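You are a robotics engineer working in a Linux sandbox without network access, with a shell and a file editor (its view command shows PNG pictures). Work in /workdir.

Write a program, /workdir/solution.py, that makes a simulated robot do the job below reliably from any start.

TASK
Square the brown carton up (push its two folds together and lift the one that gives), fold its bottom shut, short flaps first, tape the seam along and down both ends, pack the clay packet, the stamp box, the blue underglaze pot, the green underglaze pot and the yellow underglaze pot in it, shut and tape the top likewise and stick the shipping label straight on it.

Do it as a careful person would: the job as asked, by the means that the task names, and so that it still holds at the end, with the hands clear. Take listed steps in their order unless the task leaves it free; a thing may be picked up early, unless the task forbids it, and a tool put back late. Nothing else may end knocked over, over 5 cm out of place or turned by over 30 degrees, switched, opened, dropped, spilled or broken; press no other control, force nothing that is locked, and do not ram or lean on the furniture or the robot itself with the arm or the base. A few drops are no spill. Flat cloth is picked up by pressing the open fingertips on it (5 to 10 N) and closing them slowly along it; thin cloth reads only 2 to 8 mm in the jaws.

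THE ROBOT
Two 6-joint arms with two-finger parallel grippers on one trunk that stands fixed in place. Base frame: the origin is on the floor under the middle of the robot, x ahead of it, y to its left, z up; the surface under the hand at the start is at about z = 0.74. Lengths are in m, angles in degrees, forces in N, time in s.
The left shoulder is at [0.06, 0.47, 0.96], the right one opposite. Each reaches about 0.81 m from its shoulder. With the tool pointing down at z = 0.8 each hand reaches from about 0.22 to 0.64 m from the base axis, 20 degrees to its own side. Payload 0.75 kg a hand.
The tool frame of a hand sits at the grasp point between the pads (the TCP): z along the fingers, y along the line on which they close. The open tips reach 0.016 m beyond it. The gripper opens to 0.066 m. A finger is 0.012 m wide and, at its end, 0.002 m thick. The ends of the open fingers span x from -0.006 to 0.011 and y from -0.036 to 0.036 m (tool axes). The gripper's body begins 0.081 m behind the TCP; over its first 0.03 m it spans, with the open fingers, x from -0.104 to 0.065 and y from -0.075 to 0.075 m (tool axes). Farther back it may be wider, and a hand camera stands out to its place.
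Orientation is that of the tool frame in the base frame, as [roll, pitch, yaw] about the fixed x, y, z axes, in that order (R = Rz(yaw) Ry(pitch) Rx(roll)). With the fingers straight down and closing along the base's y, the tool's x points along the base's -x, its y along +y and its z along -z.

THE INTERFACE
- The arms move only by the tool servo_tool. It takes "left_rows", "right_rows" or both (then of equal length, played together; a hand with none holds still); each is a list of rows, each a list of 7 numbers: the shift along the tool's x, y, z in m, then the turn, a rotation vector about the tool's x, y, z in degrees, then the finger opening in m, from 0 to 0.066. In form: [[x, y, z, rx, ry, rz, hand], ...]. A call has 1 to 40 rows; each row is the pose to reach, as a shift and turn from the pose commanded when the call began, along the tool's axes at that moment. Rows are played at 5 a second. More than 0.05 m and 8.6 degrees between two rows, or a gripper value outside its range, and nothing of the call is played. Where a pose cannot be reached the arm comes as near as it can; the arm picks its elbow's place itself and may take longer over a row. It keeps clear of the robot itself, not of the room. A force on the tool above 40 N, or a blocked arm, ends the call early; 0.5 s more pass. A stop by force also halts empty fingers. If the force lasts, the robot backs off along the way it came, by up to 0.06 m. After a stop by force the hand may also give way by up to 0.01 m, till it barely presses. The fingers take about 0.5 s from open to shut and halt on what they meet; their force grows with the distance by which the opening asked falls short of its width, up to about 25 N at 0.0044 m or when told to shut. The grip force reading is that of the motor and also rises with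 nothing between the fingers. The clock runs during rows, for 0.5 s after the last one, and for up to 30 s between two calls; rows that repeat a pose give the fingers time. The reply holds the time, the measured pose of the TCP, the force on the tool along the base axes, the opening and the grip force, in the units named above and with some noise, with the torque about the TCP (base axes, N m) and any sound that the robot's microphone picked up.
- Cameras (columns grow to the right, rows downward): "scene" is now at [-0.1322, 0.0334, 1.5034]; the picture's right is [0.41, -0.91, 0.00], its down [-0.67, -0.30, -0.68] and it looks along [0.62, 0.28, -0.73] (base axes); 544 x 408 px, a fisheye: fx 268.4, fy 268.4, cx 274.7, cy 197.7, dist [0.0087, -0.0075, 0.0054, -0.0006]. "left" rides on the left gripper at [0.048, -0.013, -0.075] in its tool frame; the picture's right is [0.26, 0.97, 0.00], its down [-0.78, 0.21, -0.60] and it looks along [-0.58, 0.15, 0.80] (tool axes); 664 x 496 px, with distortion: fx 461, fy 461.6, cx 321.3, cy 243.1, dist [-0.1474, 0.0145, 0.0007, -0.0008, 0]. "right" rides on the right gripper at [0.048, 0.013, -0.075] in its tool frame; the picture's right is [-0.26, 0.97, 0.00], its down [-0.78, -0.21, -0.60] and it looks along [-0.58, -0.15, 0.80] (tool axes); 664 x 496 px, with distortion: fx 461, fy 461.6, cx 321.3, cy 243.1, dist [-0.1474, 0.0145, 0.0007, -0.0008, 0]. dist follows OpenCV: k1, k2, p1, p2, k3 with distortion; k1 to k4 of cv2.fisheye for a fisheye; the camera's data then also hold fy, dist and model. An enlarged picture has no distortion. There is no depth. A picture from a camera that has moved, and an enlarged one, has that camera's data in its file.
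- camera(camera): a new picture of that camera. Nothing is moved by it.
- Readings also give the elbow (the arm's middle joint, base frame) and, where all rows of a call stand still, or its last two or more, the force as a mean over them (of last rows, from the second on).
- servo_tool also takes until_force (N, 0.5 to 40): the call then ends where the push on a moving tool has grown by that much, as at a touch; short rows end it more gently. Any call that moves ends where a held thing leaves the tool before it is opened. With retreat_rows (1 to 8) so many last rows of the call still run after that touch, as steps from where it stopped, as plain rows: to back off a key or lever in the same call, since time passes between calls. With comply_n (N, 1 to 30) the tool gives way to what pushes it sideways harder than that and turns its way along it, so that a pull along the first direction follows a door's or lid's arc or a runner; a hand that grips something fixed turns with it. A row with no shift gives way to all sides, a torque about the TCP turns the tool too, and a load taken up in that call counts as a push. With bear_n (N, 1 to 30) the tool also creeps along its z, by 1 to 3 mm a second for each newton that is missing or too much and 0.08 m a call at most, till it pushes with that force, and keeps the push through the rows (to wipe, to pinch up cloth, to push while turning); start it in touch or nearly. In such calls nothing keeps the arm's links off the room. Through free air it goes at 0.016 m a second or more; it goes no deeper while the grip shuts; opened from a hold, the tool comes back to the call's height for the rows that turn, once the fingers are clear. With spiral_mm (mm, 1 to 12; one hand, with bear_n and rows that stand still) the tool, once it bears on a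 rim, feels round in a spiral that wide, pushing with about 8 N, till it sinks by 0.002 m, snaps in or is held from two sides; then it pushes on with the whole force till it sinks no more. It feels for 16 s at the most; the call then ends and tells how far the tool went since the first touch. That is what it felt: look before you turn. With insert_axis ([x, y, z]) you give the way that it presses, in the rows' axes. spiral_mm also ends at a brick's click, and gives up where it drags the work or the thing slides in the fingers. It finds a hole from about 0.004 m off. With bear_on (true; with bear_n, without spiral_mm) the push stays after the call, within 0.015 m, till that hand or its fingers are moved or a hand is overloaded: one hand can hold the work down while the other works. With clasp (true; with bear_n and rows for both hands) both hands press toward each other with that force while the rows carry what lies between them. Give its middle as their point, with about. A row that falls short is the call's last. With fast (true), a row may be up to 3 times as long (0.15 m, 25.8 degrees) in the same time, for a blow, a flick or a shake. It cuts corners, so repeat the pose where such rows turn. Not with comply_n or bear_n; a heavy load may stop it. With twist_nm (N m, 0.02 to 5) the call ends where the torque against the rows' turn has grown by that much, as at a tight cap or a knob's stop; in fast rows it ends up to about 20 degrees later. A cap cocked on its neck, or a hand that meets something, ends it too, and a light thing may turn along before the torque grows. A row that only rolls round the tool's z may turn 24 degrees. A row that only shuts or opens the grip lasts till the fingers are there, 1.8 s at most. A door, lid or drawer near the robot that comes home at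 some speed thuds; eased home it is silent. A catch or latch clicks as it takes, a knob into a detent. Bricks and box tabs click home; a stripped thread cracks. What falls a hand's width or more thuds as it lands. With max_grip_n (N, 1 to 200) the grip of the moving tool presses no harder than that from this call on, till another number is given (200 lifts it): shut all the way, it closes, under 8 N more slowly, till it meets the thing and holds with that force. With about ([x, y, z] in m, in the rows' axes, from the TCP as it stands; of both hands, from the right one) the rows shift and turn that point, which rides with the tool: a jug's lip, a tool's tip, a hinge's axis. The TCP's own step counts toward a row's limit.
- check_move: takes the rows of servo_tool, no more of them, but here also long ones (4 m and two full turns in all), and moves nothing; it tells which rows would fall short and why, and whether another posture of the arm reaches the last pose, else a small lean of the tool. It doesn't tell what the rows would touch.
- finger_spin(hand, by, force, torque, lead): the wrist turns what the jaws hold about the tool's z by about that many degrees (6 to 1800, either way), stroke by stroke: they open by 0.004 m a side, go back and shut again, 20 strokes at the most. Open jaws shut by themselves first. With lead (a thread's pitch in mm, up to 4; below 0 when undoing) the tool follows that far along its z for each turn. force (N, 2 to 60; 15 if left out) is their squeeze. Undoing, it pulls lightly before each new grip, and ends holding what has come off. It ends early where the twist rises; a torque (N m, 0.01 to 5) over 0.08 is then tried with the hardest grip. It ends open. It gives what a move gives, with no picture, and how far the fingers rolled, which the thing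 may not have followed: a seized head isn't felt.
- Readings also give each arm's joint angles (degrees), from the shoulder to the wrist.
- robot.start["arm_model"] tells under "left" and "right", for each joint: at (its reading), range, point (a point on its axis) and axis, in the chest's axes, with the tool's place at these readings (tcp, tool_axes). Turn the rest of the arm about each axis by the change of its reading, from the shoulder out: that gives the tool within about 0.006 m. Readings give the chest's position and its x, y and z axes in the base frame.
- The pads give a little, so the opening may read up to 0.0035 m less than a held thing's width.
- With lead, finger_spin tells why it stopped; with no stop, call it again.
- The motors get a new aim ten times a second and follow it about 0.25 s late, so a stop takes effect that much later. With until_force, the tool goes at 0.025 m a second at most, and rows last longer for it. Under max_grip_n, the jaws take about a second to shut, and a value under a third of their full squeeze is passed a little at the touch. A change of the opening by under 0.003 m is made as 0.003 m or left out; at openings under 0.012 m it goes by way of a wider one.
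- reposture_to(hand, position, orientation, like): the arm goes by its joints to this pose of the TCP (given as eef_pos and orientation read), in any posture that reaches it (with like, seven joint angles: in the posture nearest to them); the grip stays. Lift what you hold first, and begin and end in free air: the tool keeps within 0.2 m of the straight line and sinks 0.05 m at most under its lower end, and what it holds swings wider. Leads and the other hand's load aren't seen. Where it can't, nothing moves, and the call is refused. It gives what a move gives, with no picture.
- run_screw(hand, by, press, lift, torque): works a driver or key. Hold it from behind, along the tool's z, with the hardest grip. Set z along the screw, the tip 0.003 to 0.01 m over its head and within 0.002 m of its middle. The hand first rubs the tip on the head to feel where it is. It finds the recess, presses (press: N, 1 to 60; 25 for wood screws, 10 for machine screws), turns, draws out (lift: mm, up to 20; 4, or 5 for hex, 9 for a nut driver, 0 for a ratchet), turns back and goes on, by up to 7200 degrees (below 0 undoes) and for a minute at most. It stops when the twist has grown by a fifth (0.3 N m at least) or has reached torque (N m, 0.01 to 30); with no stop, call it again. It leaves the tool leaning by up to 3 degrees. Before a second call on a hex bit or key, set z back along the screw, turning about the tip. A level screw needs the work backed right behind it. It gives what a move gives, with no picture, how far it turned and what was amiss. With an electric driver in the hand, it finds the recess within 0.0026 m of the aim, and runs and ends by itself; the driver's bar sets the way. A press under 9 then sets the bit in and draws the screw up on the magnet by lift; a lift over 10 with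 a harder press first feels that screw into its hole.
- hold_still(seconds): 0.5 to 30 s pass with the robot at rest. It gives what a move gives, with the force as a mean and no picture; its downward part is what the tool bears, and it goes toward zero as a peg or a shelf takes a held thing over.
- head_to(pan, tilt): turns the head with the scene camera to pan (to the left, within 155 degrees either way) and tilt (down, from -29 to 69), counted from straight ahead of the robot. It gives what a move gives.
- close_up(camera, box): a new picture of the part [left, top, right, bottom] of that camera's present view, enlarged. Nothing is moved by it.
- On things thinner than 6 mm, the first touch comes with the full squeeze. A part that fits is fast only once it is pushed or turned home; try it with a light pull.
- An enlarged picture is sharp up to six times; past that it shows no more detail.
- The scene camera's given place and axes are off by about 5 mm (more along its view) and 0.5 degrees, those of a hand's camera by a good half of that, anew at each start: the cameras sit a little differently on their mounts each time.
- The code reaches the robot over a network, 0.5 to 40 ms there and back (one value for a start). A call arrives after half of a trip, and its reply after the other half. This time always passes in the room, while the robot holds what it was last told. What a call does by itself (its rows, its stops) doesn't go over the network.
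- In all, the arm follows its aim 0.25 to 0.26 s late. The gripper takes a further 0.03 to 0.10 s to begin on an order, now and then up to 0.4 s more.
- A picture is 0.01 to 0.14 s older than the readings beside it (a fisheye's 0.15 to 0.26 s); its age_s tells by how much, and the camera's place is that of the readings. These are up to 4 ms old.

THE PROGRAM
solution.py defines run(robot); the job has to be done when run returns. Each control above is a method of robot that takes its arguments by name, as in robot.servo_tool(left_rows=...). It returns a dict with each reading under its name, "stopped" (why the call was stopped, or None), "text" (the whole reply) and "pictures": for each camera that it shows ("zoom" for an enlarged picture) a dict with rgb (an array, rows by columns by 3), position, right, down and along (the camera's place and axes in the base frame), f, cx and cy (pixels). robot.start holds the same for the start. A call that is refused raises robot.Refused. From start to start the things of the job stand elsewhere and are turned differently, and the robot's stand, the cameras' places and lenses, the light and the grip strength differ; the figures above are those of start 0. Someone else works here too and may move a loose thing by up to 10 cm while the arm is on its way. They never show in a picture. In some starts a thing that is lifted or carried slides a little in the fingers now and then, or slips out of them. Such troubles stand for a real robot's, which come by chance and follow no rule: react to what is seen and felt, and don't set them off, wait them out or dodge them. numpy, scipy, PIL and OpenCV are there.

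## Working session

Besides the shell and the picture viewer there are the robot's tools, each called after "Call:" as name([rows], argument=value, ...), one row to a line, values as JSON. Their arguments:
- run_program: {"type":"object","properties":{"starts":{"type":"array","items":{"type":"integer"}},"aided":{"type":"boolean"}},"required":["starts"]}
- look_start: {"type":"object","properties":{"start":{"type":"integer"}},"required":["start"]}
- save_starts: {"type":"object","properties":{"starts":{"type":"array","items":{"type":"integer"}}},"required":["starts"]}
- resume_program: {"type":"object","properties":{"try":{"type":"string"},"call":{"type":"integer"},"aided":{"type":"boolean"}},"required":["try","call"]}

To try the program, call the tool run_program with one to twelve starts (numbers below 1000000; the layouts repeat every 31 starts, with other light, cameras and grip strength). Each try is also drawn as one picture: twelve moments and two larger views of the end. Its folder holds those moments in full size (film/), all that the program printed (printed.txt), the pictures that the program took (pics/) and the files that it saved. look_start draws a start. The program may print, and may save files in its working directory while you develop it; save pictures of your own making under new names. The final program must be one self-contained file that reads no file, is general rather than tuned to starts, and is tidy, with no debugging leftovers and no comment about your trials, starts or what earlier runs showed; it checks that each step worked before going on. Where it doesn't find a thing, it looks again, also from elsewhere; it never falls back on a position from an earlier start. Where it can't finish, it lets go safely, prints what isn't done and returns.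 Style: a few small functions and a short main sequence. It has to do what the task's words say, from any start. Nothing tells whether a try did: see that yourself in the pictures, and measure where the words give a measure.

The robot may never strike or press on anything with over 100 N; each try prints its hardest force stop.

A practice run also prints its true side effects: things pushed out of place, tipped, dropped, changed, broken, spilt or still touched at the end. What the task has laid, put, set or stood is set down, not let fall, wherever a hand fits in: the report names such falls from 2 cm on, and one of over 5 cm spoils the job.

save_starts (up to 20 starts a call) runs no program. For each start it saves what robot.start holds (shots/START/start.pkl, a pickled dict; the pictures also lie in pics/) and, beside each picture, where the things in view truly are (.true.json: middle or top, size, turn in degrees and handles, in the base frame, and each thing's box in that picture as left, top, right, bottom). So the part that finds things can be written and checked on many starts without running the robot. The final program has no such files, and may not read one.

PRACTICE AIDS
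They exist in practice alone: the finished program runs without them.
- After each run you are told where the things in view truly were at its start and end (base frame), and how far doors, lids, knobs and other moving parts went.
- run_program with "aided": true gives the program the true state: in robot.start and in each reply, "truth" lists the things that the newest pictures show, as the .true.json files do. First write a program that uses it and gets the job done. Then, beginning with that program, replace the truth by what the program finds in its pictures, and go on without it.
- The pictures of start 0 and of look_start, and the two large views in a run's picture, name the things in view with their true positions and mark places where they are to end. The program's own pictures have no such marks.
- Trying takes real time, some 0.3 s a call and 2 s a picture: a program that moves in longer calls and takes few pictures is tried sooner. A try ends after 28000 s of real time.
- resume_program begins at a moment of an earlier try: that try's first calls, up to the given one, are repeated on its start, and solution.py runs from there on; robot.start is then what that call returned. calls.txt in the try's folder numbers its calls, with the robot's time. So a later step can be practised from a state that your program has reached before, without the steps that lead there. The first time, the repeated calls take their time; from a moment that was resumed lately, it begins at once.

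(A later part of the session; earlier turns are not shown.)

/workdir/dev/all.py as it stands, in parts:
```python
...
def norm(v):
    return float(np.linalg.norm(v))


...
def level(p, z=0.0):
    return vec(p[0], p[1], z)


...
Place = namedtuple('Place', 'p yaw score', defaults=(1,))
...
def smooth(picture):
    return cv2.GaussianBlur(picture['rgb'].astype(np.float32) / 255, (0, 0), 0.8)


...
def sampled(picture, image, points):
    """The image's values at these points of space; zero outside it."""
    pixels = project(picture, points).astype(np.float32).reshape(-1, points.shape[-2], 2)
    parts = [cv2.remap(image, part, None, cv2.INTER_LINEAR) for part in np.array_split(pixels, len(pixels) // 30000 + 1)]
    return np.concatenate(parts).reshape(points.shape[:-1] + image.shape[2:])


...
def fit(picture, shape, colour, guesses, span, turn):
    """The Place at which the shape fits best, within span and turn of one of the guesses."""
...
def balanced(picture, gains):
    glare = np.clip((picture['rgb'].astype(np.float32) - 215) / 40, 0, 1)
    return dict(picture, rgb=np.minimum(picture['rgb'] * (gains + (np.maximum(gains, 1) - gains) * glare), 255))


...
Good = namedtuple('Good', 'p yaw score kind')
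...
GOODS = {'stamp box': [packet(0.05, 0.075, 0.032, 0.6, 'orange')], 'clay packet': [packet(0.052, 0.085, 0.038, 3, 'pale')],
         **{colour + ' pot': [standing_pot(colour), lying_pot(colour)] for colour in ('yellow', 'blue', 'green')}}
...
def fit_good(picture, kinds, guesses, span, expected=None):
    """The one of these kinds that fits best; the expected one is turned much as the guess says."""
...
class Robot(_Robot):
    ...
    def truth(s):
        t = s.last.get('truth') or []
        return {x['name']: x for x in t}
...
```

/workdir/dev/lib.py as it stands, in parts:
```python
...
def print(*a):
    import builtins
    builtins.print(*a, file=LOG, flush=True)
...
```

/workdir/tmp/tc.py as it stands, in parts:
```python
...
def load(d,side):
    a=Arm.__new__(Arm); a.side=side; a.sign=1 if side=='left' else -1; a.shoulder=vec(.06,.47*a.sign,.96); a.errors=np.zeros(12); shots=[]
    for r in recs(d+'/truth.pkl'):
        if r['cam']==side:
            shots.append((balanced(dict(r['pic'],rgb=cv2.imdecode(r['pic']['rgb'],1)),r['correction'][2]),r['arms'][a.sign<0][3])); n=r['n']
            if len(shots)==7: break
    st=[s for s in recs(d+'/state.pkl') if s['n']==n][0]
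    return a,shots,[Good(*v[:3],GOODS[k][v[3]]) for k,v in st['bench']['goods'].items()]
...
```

```bash
cd /workdir && cat tmp/pk.py | head -30; grep -n "camera\|close_up" runs/130_start29/calls.txt | tail -16; grep -n "camera" runs/130_start27/calls.txt | sed -n '1,200p' | awk '$1>330' | head; grep "seen" runs/12[78]_*/log.txt runs/130_*/log.txt | awk '{print $0}' | grep -v "0\.[6-9]" | cut -c1-150
```

```text
import cv2,numpy as np,pickle,sys,glob
# pk.py SIZE COLS run:n[:x0,y0,x1,y1] ...
S,C=int(sys.argv[1]),int(sys.argv[2]); ims=[]
for a in sys.argv[3:]:
    d,ns,*box=a.split(':'); d=sorted(glob.glob(f'runs/{d}')+glob.glob(f'runs/{d}_*'))[0]; f=open(d+'/truth.pkl','rb'); R={}
    while 1:
        try: r=pickle.load(f)
        except EOFError: break
        R[r['n']]=r
    for n in sum([[k for k in R if int(x.split('-')[0])<=k<=int(x.split('-')[-1])] for x in ns.split(',')],[]):
        i=cv2.imdecode(R[n]['pic']['rgb'],1)[...,::-1]; h,w=i.shape[:2]
        if box: b=[float(x) for x in box[0].split(',')]; i=i[int(h*b[1]):int(h*b[3]),int(w*b[0]):int(w*b[2])]
        k=S/max(i.shape[:2]); i=cv2.resize(i,None,fx=k,fy=k,interpolation=cv2.INTER_AREA if k<1 else cv2.INTER_CUBIC)[:S,:S]
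        ims.append(cv2.putText(i.copy(),f'{d[5:]} {n}',(4,16),0,.55,(0,255,255),2))
H=max(i.shape[0] for i in ims); ims=[np.pad(i,((0,H-i.shape[0]),(0,S-i.shape[1]),(0,0))) for i in ims]; ims+=[ims[0]*0]*(-len(ims)%C)
cv2.imwrite('tmp/m.png',np.vstack([np.hstack(ims[i:i+C]) for i in range(0,len(ims),C)]))
352:352 722.9 s close_up
355:355 729.0 s camera
366:366 750.1 s close_up
367:367 751.5 s close_up
370:370 756.9 s camera
375:375 763.0 s close_up
378:378 766.6 s camera
383:383 772.7 s close_up
386:386 776.2 s camera
391:391 782.0 s close_up
394:394 785.6 s camera
399:399 791.4 s close_up
402:402 795.0 s camera
407:407 800.7 s close_up
410:410 804.2 s camera
415:415 810.0 s close_up
4:4 5.8 s camera
34:34 76.4 s camera
36:36 82.7 s camera
38:38 87.3 s camera
40:40 89.0 s camera
44:44 112.9 s camera
56:56 131.3 s camera
68:68 150.4 s camera
80:80 169.5 s camera
92:92 187.7 s camera
runs/127_start1/log.txt:221 seen -107,2,46 held -2,0,-12 0,11,0
runs/127_start1/log.txt:231 seen -95,5,28 miss 0,0,0
runs/127_start1/log.txt:235 seen -69,0,12 miss 0,0,0
runs/127_start1/log.txt:237 seen -42,0,12 miss 0,0,0
runs/127_start1/log.txt:239 seen -5,-2,12 miss 0,0,0
runs/127_start1/log.txt:242 seen 18,-3,12 miss 0,0,-1
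runs/127_start1/log.txt:244 seen 49,-6,12 miss -1,0,-1
runs/127_start1/log.txt:249 seen 113,-4,22 miss -6,0,0
runs/127_start1/log.txt:   seen stamp box ('0,2,0', -1, np.float64(0.58), 0.032)
runs/127_start1/log.txt:467 seen -109,-2,48 held 1,1,-15 -2,13,0
runs/127_start1/log.txt:477 seen -97,-4,28 miss 0,0,0
runs/127_start1/log.txt:481 seen -67,-3,12 miss 0,0,0
runs/127_start1/log.txt:483 seen -38,-2,12 miss 0,0,-1
runs/127_start1/log.txt:485 seen 1,0,12 miss 0,0,-1
runs/127_start1/log.txt:488 seen 14,1,12 miss 0,0,-3
runs/127_start1/log.txt:490 seen 50,0,12 miss -3,0,-4
runs/127_start1/log.txt:495 seen 105,10,22 miss -8,0,-3
runs/127_start11/log.txt:212 seen -105,-15,35 held -11,0,-10 0,5,0
runs/127_start11/log.txt:222 seen -97,15,28 miss 0,0,0
runs/127_start11/log.txt:226 seen -75,0,12 miss 0,0,0
runs/127_start11/log.txt:228 seen -47,1,12 miss 0,0,0
runs/127_start11/log.txt:230 seen -9,2,12 miss 0,0,1
runs/127_start11/log.txt:233 seen 25,2,12 miss 0,0,1
runs/127_start11/log.txt:235 seen 58,0,12 miss 3,0,1
runs/127_start11/log.txt:240 seen 104,2,22 miss 6,0,1
runs/127_start11/log.txt:458 seen -107,-27,39 held -9,0,-12 -2,5,0
runs/127_start11/log.txt:468 seen -93,12,28 miss 0,0,0
runs/127_start11/log.txt:472 seen -75,1,12 miss 0,0,0
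runs/127_start11/log.txt:474 seen -50,-1,12 miss 0,0,-3
runs/127_start11/log.txt:476 seen -11,-1,12 miss 0,0,-3
runs/127_start11/log.txt:479 seen 24,2,12 miss 0,0,-2
runs/127_start11/log.txt:481 seen 55,1,12 miss 2,0,-3
runs/127_start11/log.txt:486 seen 104,10,22 miss 2,0,-3
runs/127_start13/log.txt:204 seen -107,-15,46 held -3,1,0 0,3,0
runs/127_start13/log.txt:214 seen -98,22,28 miss 0,0,0
runs/127_start13/log.txt:218 seen -74,-3,12 miss 0,0,0
runs/127_start13/log.txt:220 seen -45,-2,12 miss 0,0,0
runs/127_start13/log.txt:222 seen -10,-6,12 miss 0,0,0
runs/127_start13/log.txt:225 seen 27,-4,12 miss 0,0,1
runs/127_start13/log.txt:227 seen 59,-5,12 miss 4,0,1
runs/127_start13/log.txt:232 seen 97,2,22 miss 7,0,0
runs/127_start13/log.txt:450 seen -109,-20,45 held -4,0,0 -2,4,0
runs/127_start13/log.txt:460 seen -93,18,28 miss 0,0,0
runs/127_start13/log.txt:464 seen -75,-5,12 miss 0,0,0
runs/127_start13/log.txt:466 seen -45,-3,12 miss 0,0,-1
runs/127_start13/log.txt:468 seen -8,-5,12 miss 0,0,-2
runs/127_start13/log.txt:471 seen 22,-3,12 miss 0,0,-2
runs/127_start13/log.txt:473 seen 57,0,12 miss 1,0,-2
runs/127_start13/log.txt:478 seen 101,10,22 miss 3,0,-2
runs/127_start16/log.txt:   seen yellow pot None
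runs/127_start16/log.txt:   seen stamp box ('1,-1,0', 0, np.float64(0.59), 0.032)
runs/127_start16/log.txt:215 seen -104,-28,33 held -16,0,-13 0,3,0
runs/127_start16/log.txt:225 seen -98,22,28 miss 0,0,0
runs/127_start16/log.txt:229 seen -77,-2,12 miss 0,0,0
runs/127_start16/log.txt:231 seen -49,1,12 miss 0,0,1
runs/127_start16/log.txt:233 seen -9,0,12 miss 0,0,2
runs/127_start16/log.txt:236 seen 27,2,12 miss 0,0,2
runs/127_start16/log.txt:238 seen 52,1,12 miss 4,0,2
runs/127_start16/log.txt:243 seen 113,0,22 miss 1,0,2
runs/127_start16/log.txt:467 seen -107,-38,36 held -13,0,-13 -2,2,0
runs/127_start16/log.txt:477 seen -96,12,28 miss 0,0,0
runs/127_start16/log.txt:481 seen -78,-3,12 miss 0,0,0
runs/127_start16/log.txt:483 seen -47,-4,12 miss 0,0,-3
runs/127_start16/log.txt:485 seen -7,0,12 miss 0,0,-3
runs/127_start16/log.txt:488 seen 28,2,12 miss 0,0,-3
runs/127_start16/log.txt:490 seen 58,2,12 miss 4,0,-3
runs/127_start16/log.txt:495 seen 105,11,22 miss 7,0,-4
runs/127_start6/log.txt:261 seen -104,10,35 held -13,0,-7 -2,13,0
runs/127_start6/log.txt:271 seen -99,6,28 miss 0,0,0
runs/127_start6/log.txt:275 seen -81,-1,12 miss 0,0,0
runs/127_start6/log.txt:277 seen -51,0,12 miss 0,0,0
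runs/127_start6/log.txt:279 seen -9,0,12 miss 0,0,1
runs/127_start6/log.txt:282 seen 23,4,12 miss 0,0,2
runs/127_start6/log.txt:284 seen 56,3,12 miss 2,0,3
runs/127_start6/log.txt:289 seen 120,1,22 miss 3,0,4
runs/127_start6/log.txt:   seen stamp box ('-1,1,0', 0, np.float64(0.59), 0.032)
runs/127_start6/log.txt:543 seen -104,8,35 held -14,0,-2 -2,12,0
runs/127_start6/log.txt:553 seen -99,3,28 miss 0,0,0
runs/127_start6/log.txt:557 seen -80,-1,12 miss 0,0,0
runs/127_start6/log.txt:559 seen -51,0,12 miss 0,0,-1
runs/127_start6/log.txt:561 seen -14,-1,12 miss 0,0,0
runs/127_start6/log.txt:564 seen 22,1,12 miss 0,0,1
runs/127_start6/log.txt:566 seen 52,0,12 miss 1,0,1
runs/127_start6/log.txt:571 seen 122,-1,22 miss -1,0,2
runs/127_start8/log.txt:218 seen -106,-18,44 held -5,0,-5 0,3,0
runs/127_start8/log.txt:228 seen -106,15,28 miss 0,0,0
runs/127_start8/log.txt:232 seen -77,7,12 miss 0,0,0
runs/127_start8/log.txt:234 seen -51,2,12 miss 0,0,-2
runs/127_start8/log.txt:236 seen -13,-2,12 miss 0,0,-2
runs/127_start8/log.txt:239 seen 22,0,12 miss 0,0,-2
runs/127_start8/log.txt:241 seen 54,-4,12 miss 1,0,-2
runs/127_start8/log.txt:246 seen 100,0,22 miss 1,0,-3
runs/127_start8/log.txt:   seen stamp box ('1,0,0', -1, np.float64(0.57), 0.032)
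runs/128_start14/log.txt:203 seen -108,5,45 held -1,1,1 -1,8,0
runs/128_start14/log.txt:213 seen -97,14,28 miss 0,0,0
runs/128_start14/log.txt:217 seen -73,-2,12 miss 0,0,0
runs/128_start14/log.txt:219 seen -49,-1,12 miss 0,0,0
runs/128_start14/log.txt:221 seen -15,-6,12 miss 0,0,1
runs/128_start14/log.txt:224 seen 18,-4,12 miss 0,0,1
runs/128_start14/log.txt:226 seen 54,-8,12 miss -1,0,1
runs/128_start14/log.txt:231 seen 101,-2,22 miss -2,0,1
runs/128_start14/log.txt:   seen stamp box ('-1,1,0', 0, np.float64(0.59), 0.032)
runs/128_start14/log.txt:449 seen -111,-10,46 held 0,0,-5 -3,8,0
runs/128_start14/log.txt:459 seen -93,17,28 miss 0,0,0
runs/128_start14/log.txt:463 seen -74,5,12 miss 0,0,0
runs/128_start14/log.txt:465 seen -47,0,12 miss 0,0,-2
runs/128_start14/log.txt:467 seen -11,0,12 miss 0,0,-3
runs/128_start14/log.txt:470 seen 15,0,12 miss 0,0,-4
runs/128_start14/log.txt:472 seen 52,1,12 miss -3,0,-4
runs/128_start14/log.txt:477 seen 95,7,22 miss -6,0,-4
runs/128_start15/log.txt:   seen stamp box ('0,0,0', 0, np.float64(0.54), 0.032)
runs/128_start15/log.txt:205 seen -106,9,46 held -2,1,-6 -2,12,0
runs/128_start15/log.txt:215 seen -98,6,28 miss 0,0,0
runs/128_start15/log.txt:219 seen -71,1,12 miss 0,0,0
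runs/128_start15/log.txt:221 seen -46,1,12 miss 0,0,1
runs/128_start15/log.txt:223 seen -11,-3,12 miss 0,0,1
runs/128_start15/log.txt:226 seen 19,-5,12 miss 0,0,1
runs/128_start15/log.txt:228 seen 54,-7,12 miss 0,0,0
runs/128_start15/log.txt:233 seen 109,-7,22 miss -1,0,1
runs/128_start15/log.txt:   seen stamp box ('2,4,0', -1, np.float64(0.49), 0.032)
runs/128_start15/log.txt:   seen clay packet ('2,1,0', -2, np.float64(0.57), 0.038)
runs/128_start15/log.txt:451 seen -107,-8,48 held 1,1,-14 -2,12,0
runs/128_start15/log.txt:461 seen -98,9,28 miss 0,0,0
runs/128_start15/log.txt:465 seen -69,-3,12 miss 0,0,0
runs/128_start15/log.txt:467 seen -39,0,12 miss 0,0,2
runs/128_start15/log.txt:469 seen -1,0,12 miss 0,0,2
runs/128_start15/log.txt:472 seen 18,2,12 miss 0,0,1
runs/128_start15/log.txt:474 seen 52,1,12 miss -1,0,-1
runs/128_start15/log.txt:479 seen 110,4,22 miss -4,0,-2
runs/128_start17/log.txt:203 seen -107,-36,43 held -8,0,-11 0,-1,0
runs/128_start17/log.txt:213 seen -104,24,28 miss 0,0,0
runs/128_start17/log.txt:217 seen -82,-3,12 miss 0,0,0
runs/128_start17/log.txt:219 seen -50,-2,12 miss 0,0,0
runs/128_start17/log.txt:221 seen -9,-1,12 miss 0,0,1
runs/128_start17/log.txt:224 seen 28,3,12 miss 0,0,1
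runs/128_start17/log.txt:226 seen 58,1,12 miss 4,0,1
runs/128_start17/log.txt:231 seen 98,5,22 miss 7,0,0
runs/128_start17/log.txt:   seen clay packet ('4,1,0', -1, np.float64(0.56), 0.038)
runs/128_start17/log.txt:449 seen -109,-43,46 held -5,1,-12 -2,-1,0
runs/128_start17/log.txt:459 seen -99,11,28 miss 0,0,0
runs/128_start17/log.txt:463 seen -81,-4,12 miss 0,0,0
runs/128_start17/log.txt:465 seen -50,-4,12 miss 0,0,-4
runs/128_start17/log.txt:467 seen -13,-2,12 miss 0,0,-4
runs/128_start17/log.txt:470 seen 24,2,12 miss 0,0,-4
runs/128_start17/log.txt:472 seen 55,3,12 miss 2,0,-4
runs/128_start17/log.txt:477 seen 102,10,22 miss 2,0,-5
runs/128_start18/log.txt:235 seen -106,-31,44 held -10,0,-8 -2,1,0
runs/128_start18/log.txt:245 seen -100,20,28 miss 0,0,0
runs/128_start18/log.txt:249 seen -74,-4,12 miss 0,0,0
runs/128_start18/log.txt:251 seen -47,0,12 miss 0,0,1
runs/128_start18/log.txt:253 seen -5,0,12 miss 0,0,2
runs/128_start18/log.txt:256 seen 31,3,12 miss 0,0,2
runs/128_start18/log.txt:258 seen 61,2,12 miss 5,0,2
runs/128_start18/log.txt:263 seen 95,4,22 miss 10,0,1
runs/128_start18/log.txt:   seen stamp box ('-1,3,0', -2, np.float64(0.59), 0.032)
runs/128_start18/log.txt:481 seen -110,-37,40 held -11,0,-10 -2,1,0
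runs/128_start18/log.txt:491 seen -99,19,28 miss 0,0,0
runs/128_start18/log.txt:495 seen -72,-8,12 miss 0,0,0
runs/128_start18/log.txt:497 seen -46,-4,12 miss 0,0,-1
runs/128_start18/log.txt:499 seen -3,-2,12 miss 0,0,-1
runs/128_start18/log.txt:502 seen 31,1,12 miss 0,0,0
runs/128_start18/log.txt:504 seen 61,4,12 miss 5,0,-1
runs/128_start18/log.txt:509 seen 97,11,22 miss 11,0,-2
runs/128_start19/log.txt:   seen clay packet ('1,-2,0', -1, np.float64(0.59), 0.038)
runs/128_start19/log.txt:204 seen -104,-41,41 held -12,0,-13 0,-1,0
runs/128_start19/log.txt:214 seen -105,13,28 miss 0,0,0
runs/128_start19/log.txt:218 seen -82,-3,12 miss 0,0,0
runs/128_start19/log.txt:220 seen -53,-1,12 miss 0,0,0
runs/128_start19/log.txt:222 seen -6,-2,12 miss 0,0,1
runs/128_start19/log.txt:225 seen 28,1,12 miss 0,0,2
runs/128_start19/log.txt:227 seen 58,1,12 miss 4,0,2
runs/128_start19/log.txt:232 seen 94,10,22 miss 8,0,1
runs/128_start19/log.txt:   seen stamp box ('8,2,0', 0, np.float64(0.43), 0.032)
runs/128_start19/log.txt:   seen clay packet ('6,0,0', -1, np.float64(0.58), 0.038)
runs/128_start19/log.txt:450 seen -103,-16,36 held -12,1,-19 -2,10,0
runs/128_start19/log.txt:460 seen -99,-2,28 miss 0,0,0
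runs/128_start19/log.txt:464 seen -79,-3,12 miss 0,0,0
runs/128_start19/log.txt:466 seen -43,-4,12 miss 0,0,0
runs/128_start19/log.txt:468 seen -14,0,12 miss 0,0,0
runs/128_start19/log.txt:471 seen 26,1,12 miss 0,0,0
runs/128_start19/log.txt:473 seen 55,0,12 miss 3,0,0
runs/128_start19/log.txt:478 seen 101,7,22 miss 3,0,0
runs/128_start23/log.txt:227 seen -106,-5,37 held -11,1,-18 -2,11,0
runs/128_start23/log.txt:237 seen -104,8,28 miss 0,0,0
runs/128_start23/log.txt:241 seen -73,0,12 miss 0,0,0
runs/128_start23/log.txt:243 seen -46,0,12 miss 0,0,0
runs/128_start23/log.txt:245 seen -8,1,12 miss 0,0,1
runs/128_start23/log.txt:248 seen 24,0,12 miss 0,0,1
runs/128_start23/log.txt:250 seen 54,-2,12 miss 2,0,1
runs/128_start23/log.txt:255 seen 109,0,22 miss 1,0,1
runs/128_start23/log.txt:   seen stamp box ('-9,5,0', -1, np.float64(0.57), 0.032)
runs/128_start23/log.txt:473 seen -103,-15,38 held -9,1,-20 -2,12,-1
runs/128_start23/log.txt:483 seen -105,-2,28 miss 0,0,0
runs/128_start23/log.txt:487 seen -70,-7,12 miss 0,0,0
runs/128_start23/log.txt:489 seen -40,-6,12 miss 0,0,1
runs/128_start23/log.txt:491 seen 3,-5,12 miss 0,0,1
runs/128_start23/log.txt:494 seen 27,-4,12 miss 0,0,0
runs/128_start23/log.txt:496 seen 50,-3,12 miss 4,0,0
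runs/128_start23/log.txt:501 seen 103,10,22 miss -1,0,0
runs/128_start24/log.txt:   seen yellow pot None
runs/128_start24/log.txt:212 seen -105,-15,40 held -8,1,-16 -2,7,0
runs/128_start24/log.txt:222 seen -99,15,28 miss 0,0,0
runs/128_start24/log.txt:226 seen -75,3,12 miss 0,0,0
runs/128_start24/log.txt:228 seen -48,2,12 miss 0,0,0
runs/128_start24/log.txt:230 seen -10,-1,12 miss 0,0,1
runs/128_start24/log.txt:233 seen 26,0,12 miss 0,0,1
runs/128_start24/log.txt:235 seen 51,-6,12 miss 3,0,1
runs/128_start24/log.txt:240 seen 106,-1,22 miss 0,0,1
runs/128_start24/log.txt:   seen stamp box ('10,1,0', -2, np.float64(0.49), 0.032)
runs/128_start24/log.txt:458 seen -108,-20,41 held -7,1,-17 -2,8,0
runs/128_start24/log.txt:468 seen -94,12,28 miss 0,0,0
runs/128_start24/log.txt:472 seen -78,1,12 miss 0,0,0
runs/128_start24/log.txt:474 seen -52,-2,12 miss 0,0,-3
runs/128_start24/log.txt:476 seen -14,0,12 miss 0,0,-3
runs/128_start24/log.txt:479 seen 17,3,12 miss 0,0,-3
runs/128_start24/log.txt:481 seen 54,1,12 miss -1,0,-3
runs/128_start24/log.txt:486 seen 100,8,22 miss -2,0,-3
runs/128_start8/log.txt:204 seen -110,-22,44 held -3,0,-5 0,2,0
runs/128_start8/log.txt:214 seen -100,22,28 miss 0,0,0
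runs/128_start8/log.txt:218 seen -74,-3,12 miss 0,0,0
runs/128_start8/log.txt:220 seen -43,0,12 miss 0,0,-1
runs/128_start8/log.txt:222 seen -6,0,12 miss 0,0,0
runs/128_start8/log.txt:225 seen 30,-2,12 miss 0,0,0
runs/128_start8/log.txt:227 seen 59,-3,12 miss 5,0,0
runs/128_start8/log.txt:232 seen 99,4,22 miss 9,0,-1
runs/128_start8/log.txt:   seen stamp box ('2,0,0', -1, np.float64(0.59), 0.032)
runs/128_start8/log.txt:450 seen -108,-32,47 held -2,1,-11 -2,3,0
runs/128_start8/log.txt:460 seen -87,17,28 miss 0,0,0
runs/128_start8/log.txt:464 seen -74,2,12 miss 0,0,0
runs/128_start8/log.txt:466 seen -47,0,12 miss 0,0,-2
runs/128_start8/log.txt:468 seen -11,-1,12 miss 0,0,-3
runs/128_start8/log.txt:471 seen 23,1,12 miss 0,0,-3
runs/128_start8/log.txt:473 seen 52,1,12 miss 1,0,-4
runs/128_start8/log.txt:478 seen 109,6,22 miss -1,0,-4
runs/130_start0/log.txt:   seen stamp box ('-19,22,0', 0, np.float64(0.41), 0.032)
runs/130_start0/log.txt:215 seen -109,3,42 held -5,0,-10 0,10,0
runs/130_start0/log.txt:225 seen -104,5,28 miss 0,0,0
runs/130_start0/log.txt:229 seen -74,5,12 miss 0,0,0
runs/130_start0/log.txt:231 seen -45,2,12 miss 0,0,1
runs/130_start0/log.txt:233 seen -7,-3,12 miss 0,0,1
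runs/130_start0/log.txt:236 seen 22,-5,12 miss 0,0,1
runs/130_start0/log.txt:238 seen 54,-5,12 miss 1,0,1
runs/130_start0/log.txt:243 seen 108,-5,22 miss 1,0,1
runs/130_start0/log.txt:   seen stamp box ('-5,1,0', -2, np.float64(0.47), 0.032)
runs/130_start0/log.txt:461 seen -110,-16,43 held -3,1,-11 -2,8,0
runs/130_start0/log.txt:471 seen -97,12,28 miss 0,0,0
runs/130_start0/log.txt:475 seen -73,0,12 miss 0,0,0
runs/130_start0/log.txt:477 seen -42,1,12 miss 0,0,1
runs/130_start0/log.txt:479 seen -10,-1,12 miss 0,0,3
runs/130_start0/log.txt:482 seen 19,1,12 miss 0,0,1
runs/130_start0/log.txt:484 seen 55,1,12 miss -1,0,1
runs/130_start0/log.txt:489 seen 107,9,22 miss -1,0,0
runs/130_start2/log.txt:205 seen -102,2,35 held -12,1,-14 0,10,0
runs/130_start2/log.txt:215 seen -97,15,28 miss 0,0,0
runs/130_start2/log.txt:219 seen -76,1,12 miss 0,0,0
runs/130_start2/log.txt:221 seen -49,3,12 miss 0,0,0
runs/130_start2/log.txt:223 seen -8,-2,12 miss 0,0,1
runs/130_start2/log.txt:226 seen 23,2,12 miss 0,0,1
runs/130_start2/log.txt:228 seen 54,-2,12 miss 1,0,1
runs/130_start2/log.txt:233 seen 111,-2,22 miss 1,0,0
runs/130_start2/log.txt:   seen stamp box ('-4,1,0', 0, np.float64(0.53), 0.032)
runs/130_start2/log.txt:   seen clay packet ('-5,-1,0', 2, np.float64(0.56), 0.038)
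runs/130_start2/log.txt:451 seen -108,-36,39 held -11,1,-12 -2,2,0
runs/130_start2/log.txt:461 seen -101,18,28 miss 0,0,0
runs/130_start2/log.txt:465 seen -77,-4,12 miss 0,0,0
runs/130_start2/log.txt:467 seen -48,-2,12 miss 0,0,-1
runs/130_start2/log.txt:469 seen -8,-2,12 miss 0,0,-1
runs/130_start2/log.txt:472 seen 27,1,12 miss 0,0,0
runs/130_start2/log.txt:474 seen 57,0,12 miss 4,0,0
runs/130_start2/log.txt:479 seen 99,11,22 miss 5,0,0
runs/130_start25/log.txt:218 seen -107,-14,37 held -11,0,-15 0,7,0
runs/130_start25/log.txt:228 seen -96,15,28 miss 0,0,0
runs/130_start25/log.txt:232 seen -75,1,12 miss 0,0,0
runs/130_start25/log.txt:234 seen -48,0,12 miss 0,0,1
runs/130_start25/log.txt:236 seen -10,2,12 miss 0,0,2
runs/130_start25/log.txt:239 seen 28,2,12 miss 0,0,2
runs/130_start25/log.txt:241 seen 56,-1,12 miss 4,0,2
runs/130_start25/log.txt:246 seen 107,-1,22 miss 5,0,2
runs/130_start25/log.txt:464 seen -109,-36,38 held -13,0,-5 -2,0,0
runs/130_start25/log.txt:474 seen -99,2,28 miss 0,0,0
runs/130_start25/log.txt:478 seen -75,-7,12 miss 0,0,0
runs/130_start25/log.txt:480 seen -45,-3,12 miss 0,0,-1
runs/130_start25/log.txt:482 seen -1,-1,12 miss 0,0,0
runs/130_start25/log.txt:485 seen 29,4,12 miss 0,0,0
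runs/130_start25/log.txt:487 seen 63,3,12 miss 5,0,-1
runs/130_start25/log.txt:492 seen 95,8,22 miss 12,0,-2
runs/130_start26/log.txt:   seen stamp box None
runs/130_start26/log.txt:   seen stamp box ('0,-1,0', 0, np.float64(0.56), 0.032)
runs/130_start26/log.txt:211 seen -110,-23,48 held -2,0,1 -1,0,0
runs/130_start26/log.txt:221 seen -97,17,28 miss 0,0,0
runs/130_start26/log.txt:225 seen -74,-3,12 miss 0,0,0
runs/130_start26/log.txt:227 seen -48,-1,12 miss 0,0,0
runs/130_start26/log.txt:229 seen -7,-7,12 miss 0,0,0
runs/130_start26/log.txt:232 seen 28,-2,12 miss 0,0,0
runs/130_start26/log.txt:234 seen 59,0,12 miss 4,0,0
runs/130_start26/log.txt:239 seen 95,5,22 miss 7,0,-1
runs/130_start26/log.txt:   seen stamp box ('1,2,0', -1, np.float64(0.51), 0.032)
runs/130_start26/log.txt:470 seen -111,-34,47 held -2,0,-3 -2,0,0
runs/130_start26/log.txt:480 seen -93,18,28 miss 0,0,0
runs/130_start26/log.txt:484 seen -72,-1,12 miss 0,0,0
runs/130_start26/log.txt:486 seen -43,-3,12 miss 0,0,-3
runs/130_start26/log.txt:488 seen -7,-3,12 miss 0,0,-3
runs/130_start26/log.txt:491 seen 26,-3,12 miss 0,0,-3
runs/130_start26/log.txt:493 seen 58,0,12 miss 3,0,-4
runs/130_start26/log.txt:498 seen 95,9,22 miss 6,0,-5
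runs/130_start27/log.txt:206 seen -108,-18,48 held -2,0,-10 0,4,0
runs/130_start27/log.txt:216 seen -99,21,28 miss 0,0,0
runs/130_start27/log.txt:220 seen -78,2,12 miss 0,0,0
runs/130_start27/log.txt:222 seen -51,1,12 miss 0,0,0
runs/130_start27/log.txt:224 seen -12,-1,12 miss 0,0,1
runs/130_start27/log.txt:227 seen 24,4,12 miss 0,0,1
runs/130_start27/log.txt:229 seen 56,1,12 miss 2,0,1
runs/130_start27/log.txt:234 seen 100,6,22 miss 3,0,0
runs/130_start27/log.txt:   seen clay packet ('26,-27,0', 7, np.float64(0.47), 0.038)
runs/130_start27/log.txt:462 seen -111,-22,46 held 0,0,-11 -2,5,0
runs/130_start27/log.txt:472 seen -91,19,28 miss 0,0,0
runs/130_start27/log.txt:476 seen -79,4,12 miss 0,0,0
runs/130_start27/log.txt:478 seen -50,1,12 miss 0,0,-2
runs/130_start27/log.txt:480 seen -13,-1,12 miss 0,0,-3
runs/130_start27/log.txt:483 seen 17,1,12 miss 0,0,-3
runs/130_start27/log.txt:485 seen 53,3,12 miss -2,0,-4
runs/130_start27/log.txt:490 seen 104,3,22 miss -3,0,-4
runs/130_start28/log.txt:   seen clay packet ('-1,2,0', 0, np.float64(0.56), 0.038)
runs/130_start28/log.txt:218 seen -103,1,26 held -21,0,-16 -1,12,0
runs/130_start28/log.txt:228 seen -104,0,28 miss 0,0,0
runs/130_start28/log.txt:232 seen -68,-2,12 miss 0,0,0
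runs/130_start28/log.txt:234 seen -42,-1,12 miss 0,0,1
runs/130_start28/log.txt:236 seen -2,-2,12 miss 0,0,2
runs/130_start28/log.txt:239 seen 28,-1,12 miss 0,0,2
runs/130_start28/log.txt:241 seen 56,-1,12 miss 4,0,1
runs/130_start28/log.txt:246 seen 103,3,22 miss 5,0,1
runs/130_start28/log.txt:   seen stamp box ('2,3,0', 0, np.float64(0.5), 0.032)
runs/130_start28/log.txt:   seen clay packet ('-3,3,0', 1, np.float64(0.55), 0.038)
runs/130_start28/log.txt:464 seen -101,1,32 held -17,0,-17 -1,13,-1
runs/130_start28/log.txt:474 seen -103,-8,28 miss 0,0,0
runs/130_start28/log.txt:478 seen -67,-2,12 miss 0,0,0
runs/130_start28/log.txt:480 seen -40,-1,12 miss 0,0,1
runs/130_start28/log.txt:482 seen -4,-2,12 miss 0,0,2
runs/130_start28/log.txt:485 seen 19,0,12 miss 0,0,1
runs/130_start28/log.txt:487 seen 54,-1,12 miss -1,0,1
runs/130_start28/log.txt:492 seen 104,9,22 miss -2,0,1
runs/130_start29/log.txt:   seen yellow pot None
runs/130_start29/log.txt:   seen yellow pot None
runs/130_start29/log.txt:   seen yellow pot None
runs/130_start29/log.txt:   seen yellow pot ('3,0,0', 0, np.float64(0.56), 0.046)
runs/130_start29/log.txt:   seen stamp box ('1,0,0', -2, np.float64(0.46), 0.032)
runs/130_start29/log.txt:225 seen -105,-22,44 held -5,0,-4 0,1,0
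runs/130_start29/log.txt:235 seen -104,14,28 miss 0,0,0
runs/130_start29/log.txt:239 seen -74,-5,12 miss 0,0,0
runs/130_start29/log.txt:241 seen -45,-1,12 miss 0,0,-1
runs/130_start29/log.txt:243 seen -8,0,12 miss 0,0,0
runs/130_start29/log.txt:246 seen 32,1,12 miss 0,0,0
runs/130_start29/log.txt:248 seen 58,3,12 miss 6,0,-1
runs/130_start29/log.txt:253 seen 99,4,22 miss 8,0,-2
runs/130_start29/log.txt:   seen stamp box ('2,2,0', -2, np.float64(0.46), 0.032)
runs/130_start29/log.txt:   seen yellow pot None
runs/130_start29/log.txt:   seen yellow pot None
runs/130_start29/log.txt:   seen yellow pot None
runs/130_start29/log.txt:   seen yellow pot None
runs/130_start29/log.txt:   seen yellow pot None
runs/130_start29/log.txt:   seen yellow pot None
runs/130_start30/log.txt:203 seen -105,11,33 held -14,1,-8 0,12,0
runs/130_start30/log.txt:213 seen -99,10,28 miss 0,0,0
runs/130_start30/log.txt:217 seen -71,0,12 miss 0,0,0
runs/130_start30/log.txt:219 seen -45,1,12 miss 0,0,2
runs/130_start30/log.txt:221 seen -7,-3,12 miss 0,0,3
runs/130_start30/log.txt:224 seen 24,-2,12 miss 0,0,3
runs/130_start30/log.txt:226 seen 55,-4,12 miss 2,0,3
runs/130_start30/log.txt:231 seen 111,-3,22 miss 2,0,3
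runs/130_start30/log.txt:   seen stamp box ('-1,3,0', -1, np.float64(0.59), 0.032)
runs/130_start30/log.txt:449 seen -103,-3,36 held -12,1,-11 -1,11,0
runs/130_start30/log.txt:459 seen -111,-5,28 miss 0,0,0
runs/130_start30/log.txt:463 seen -69,-5,12 miss 0,0,0
runs/130_start30/log.txt:465 seen -41,-3,12 miss 0,0,2
runs/130_start30/log.txt:467 seen -2,-2,12 miss 0,0,2
runs/130_start30/log.txt:470 seen 22,-3,12 miss 0,0,1
runs/130_start30/log.txt:472 seen 54,-1,12 miss 1,0,0
runs/130_start30/log.txt:477 seen 106,8,22 miss 0,0,0
```

```bash
cd /workdir && a=$(grep -n "camera" runs/130_start29/calls.txt | awk -F'[: ]' '$1>40 && $1<130 {printf "%s,",$1}'); echo $a; python3 tmp/pk.py 400 3 130_start29:370,355,378 130_start29:${a%,} 130_start27:337; python3 - <<'E'
import cv2
i=cv2.imread('/workdir/tmp/m.png'); print(i.shape)
E
```

```text
42,54,66,74,82,90,102,114,
(1196, 1200, 3)
```

View /workdir/tmp/m.png

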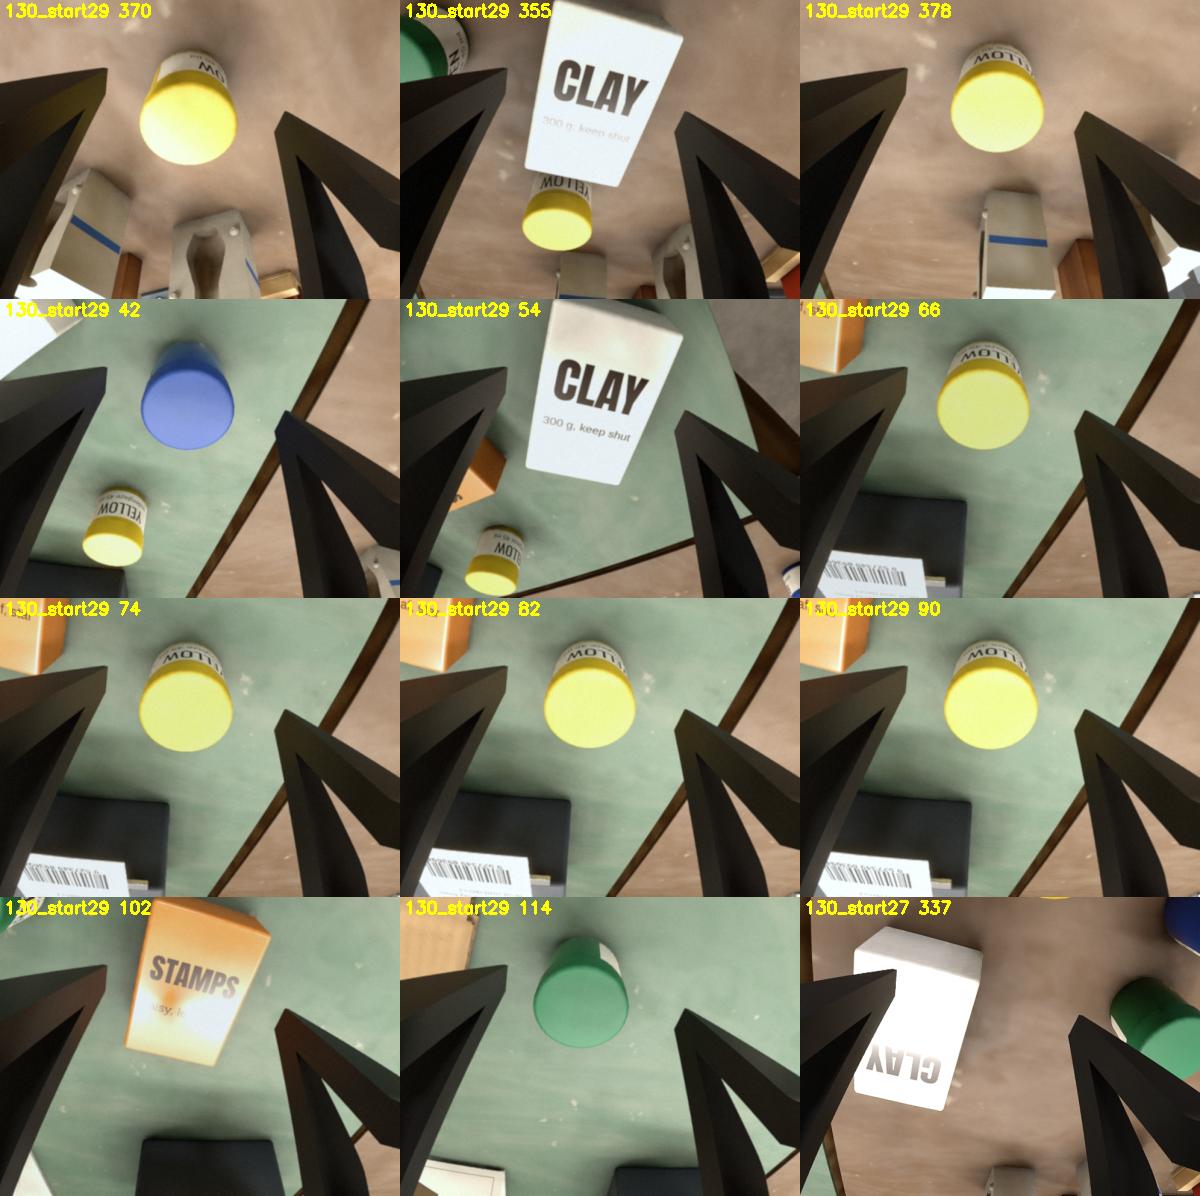

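```bash
cd /workdir && cat > tmp/hg.py <<'E'
import sys,glob,pickle,numpy as np,cv2
sys.path.insert(0,'dev'); import all as S
S.log=lambda *a:None
out=[]
for d in sorted(glob.glob('runs/1[0-3][0-9]_*')):
    try: f=open(d+'/truth.pkl','rb')
    except: continue
    while 1:
        try: r=pickle.load(f)
        except Exception: break
        if r['cam'] not in('left','right') or not r['truth'] or not r.get('correction') or len(r['correction'])<3: continue
        a=r['arms'][0 if r['cam']=='left' else 1]
        if a[2]<.06: continue
        for t in r['truth']:
            n=t['name'].replace(' underglaze','')
            if n in S.GOODS and np.linalg.norm(np.array(t['centre'])-a[0])<.075 and np.linalg.norm((np.array(t['centre'])-a[0])[:2])<.05: out.append((d,r['n'],n,t,r['pic'],r['correction'],a))
pickle.dump(out,open('tmp/hg.pkl','wb')); print(len(out))
E
python3 tmp/hg.py; cat > tmp/hg2.py <<'E'
import sys,pickle,numpy as np,cv2
sys.path.insert(0,'dev'); import all as S
S.log=lambda *a:None
D=pickle.load(open('tmp/hg.pkl','rb')); R={}
for d,n,name,t,pic,cor,a in D:
    raw=dict(pic,rgb=cv2.imdecode(pic['rgb'],1)); p=S.balanced(raw,cor[2]); k=S.GOODS[name][0]
    c=np.array(t['centre']); 
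    g=S.fit_good(p,[k],[S.Good(S.level(c,S.TABLE),t['yaw'] if 'pot' in name else t['yaw'],1,k)],.02,None)
    pl=S.fit(p,k.shape,k.colour,[S.Place(S.level(c,S.TABLE),0)],.02,0) if 'pot' in name else g
    if pl is None: continue
    pts=S.level(pl.p,S.TABLE+k.height)+S.SPOKES*.012
    hsv=np.median(S.sampled(p,cv2.cvtColor(S.smooth(p),cv2.COLOR_RGB2HSV),pts[None])[0],axis=0)
    R.setdefault(name,[]).append((pl.score,*hsv,d[5:],n))
for name,v in R.items():
    A=np.array([x[:4] for x in v]); print(name,len(v)); print(np.percentile(A,[0,3,10,50,90,97,100],axis=0).T.round(2))
    print([ (x[4],x[5],*np.round(x[:4],2).tolist()) for x in sorted(v)[:4]])
E
time python3 tmp/hg2.py
```

```text
621
blue pot 114
[[  0.36   0.56   0.72   0.8    0.82   0.83   0.84]
 [  0.    86.46 223.24 225.38 227.03 229.   229.65]
 [  0.     0.14   0.38   0.45   0.51   0.53   0.55]
 [  0.     0.24   0.65   0.74   0.89   0.99   1.  ]]
[('125_start9', 345, 0.36, 0.0, 0.0, 0.0), ('130_start2', 351, 0.4, 0.0, 0.0, 0.0), ('112_start5', 343, 0.49, 0.0, 0.0, 0.0), ('128_start17', 349, 0.5, 0.0, 0.0, 0.0)]
yellow pot 135
[[ 0.47  0.53  0.57  0.8   0.84  0.85  0.85]
 [43.72 45.73 47.46 53.38 60.26 81.47 90.69]
 [ 0.2   0.27  0.34  0.52  0.61  0.65  0.69]
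 [ 0.73  0.84  0.88  1.    1.    1.    1.  ]]
[('122_start10', 327, 0.47, 53.2, 0.52, 0.97), ('122_start10', 21, 0.51, 50.77, 0.59, 0.93), ('122_start10', 25, 0.51, 53.44, 0.54, 0.97), ('130_start29', 394, 0.52, 73.51, 0.2, 1.0)]
clay packet 122
[[  0.49   0.56   0.58   0.65   0.69   0.71   0.75]
 [ 19.31  29.02  30.25  59.26 224.   237.81 261.69]
 [  0.     0.     0.     0.05   0.13   0.17   0.18]
 [  0.73   0.75   0.83   0.95   1.     1.     1.  ]]
[('128_start15', 336, 0.49, 216.63, 0.07, 1.0), ('100_start22', 271, 0.51, 223.67, 0.0, 1.0), ('112_start22', 299, 0.52, 223.2, 0.0, 1.0), ('130_start28', 349, 0.55, 27.08, 0.16, 0.9)]
green pot 124
[[  0.37   0.42   0.62   0.72   0.77   0.78   0.79]
 [  0.     0.   126.92 141.69 151.22 152.61 155.32]
 [  0.     0.     0.27   0.34   0.38   0.41   0.45]
 [  0.     0.     0.47   0.63   0.72   0.81   0.82]]
[('127_start6', 443, 0.37, 0.0, 0.0, 0.0), ('127_start1', 367, 0.38, 0.0, 0.0, 0.0), ('112_start5', 360, 0.39, 0.0, 0.0, 0.0), ('128_start14', 349, 0.39, 0.0, 0.0, 0.0)]
stamp box 126
[[  0.43   0.46   0.49   0.59   0.7    0.75   0.81]
 [ 14.25  24.95  26.11  28.99  37.25  49.71 141.03]
 [  0.01   0.16   0.22   0.41   0.65   0.72   0.77]
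 [  0.46   0.76   0.8    0.95   1.     1.     1.  ]]
[('112_start22', 284, 0.43, 34.61, 0.26, 1.0), ('128_start15', 321, 0.43, 30.07, 0.48, 0.98), ('100_start22', 256, 0.44, 27.74, 0.31, 1.0), ('125_start3', 47, 0.45, 38.0, 0.46, 1.0)]
real	1m10.647s
user	1m9.788s
sys	0m3.793s
```

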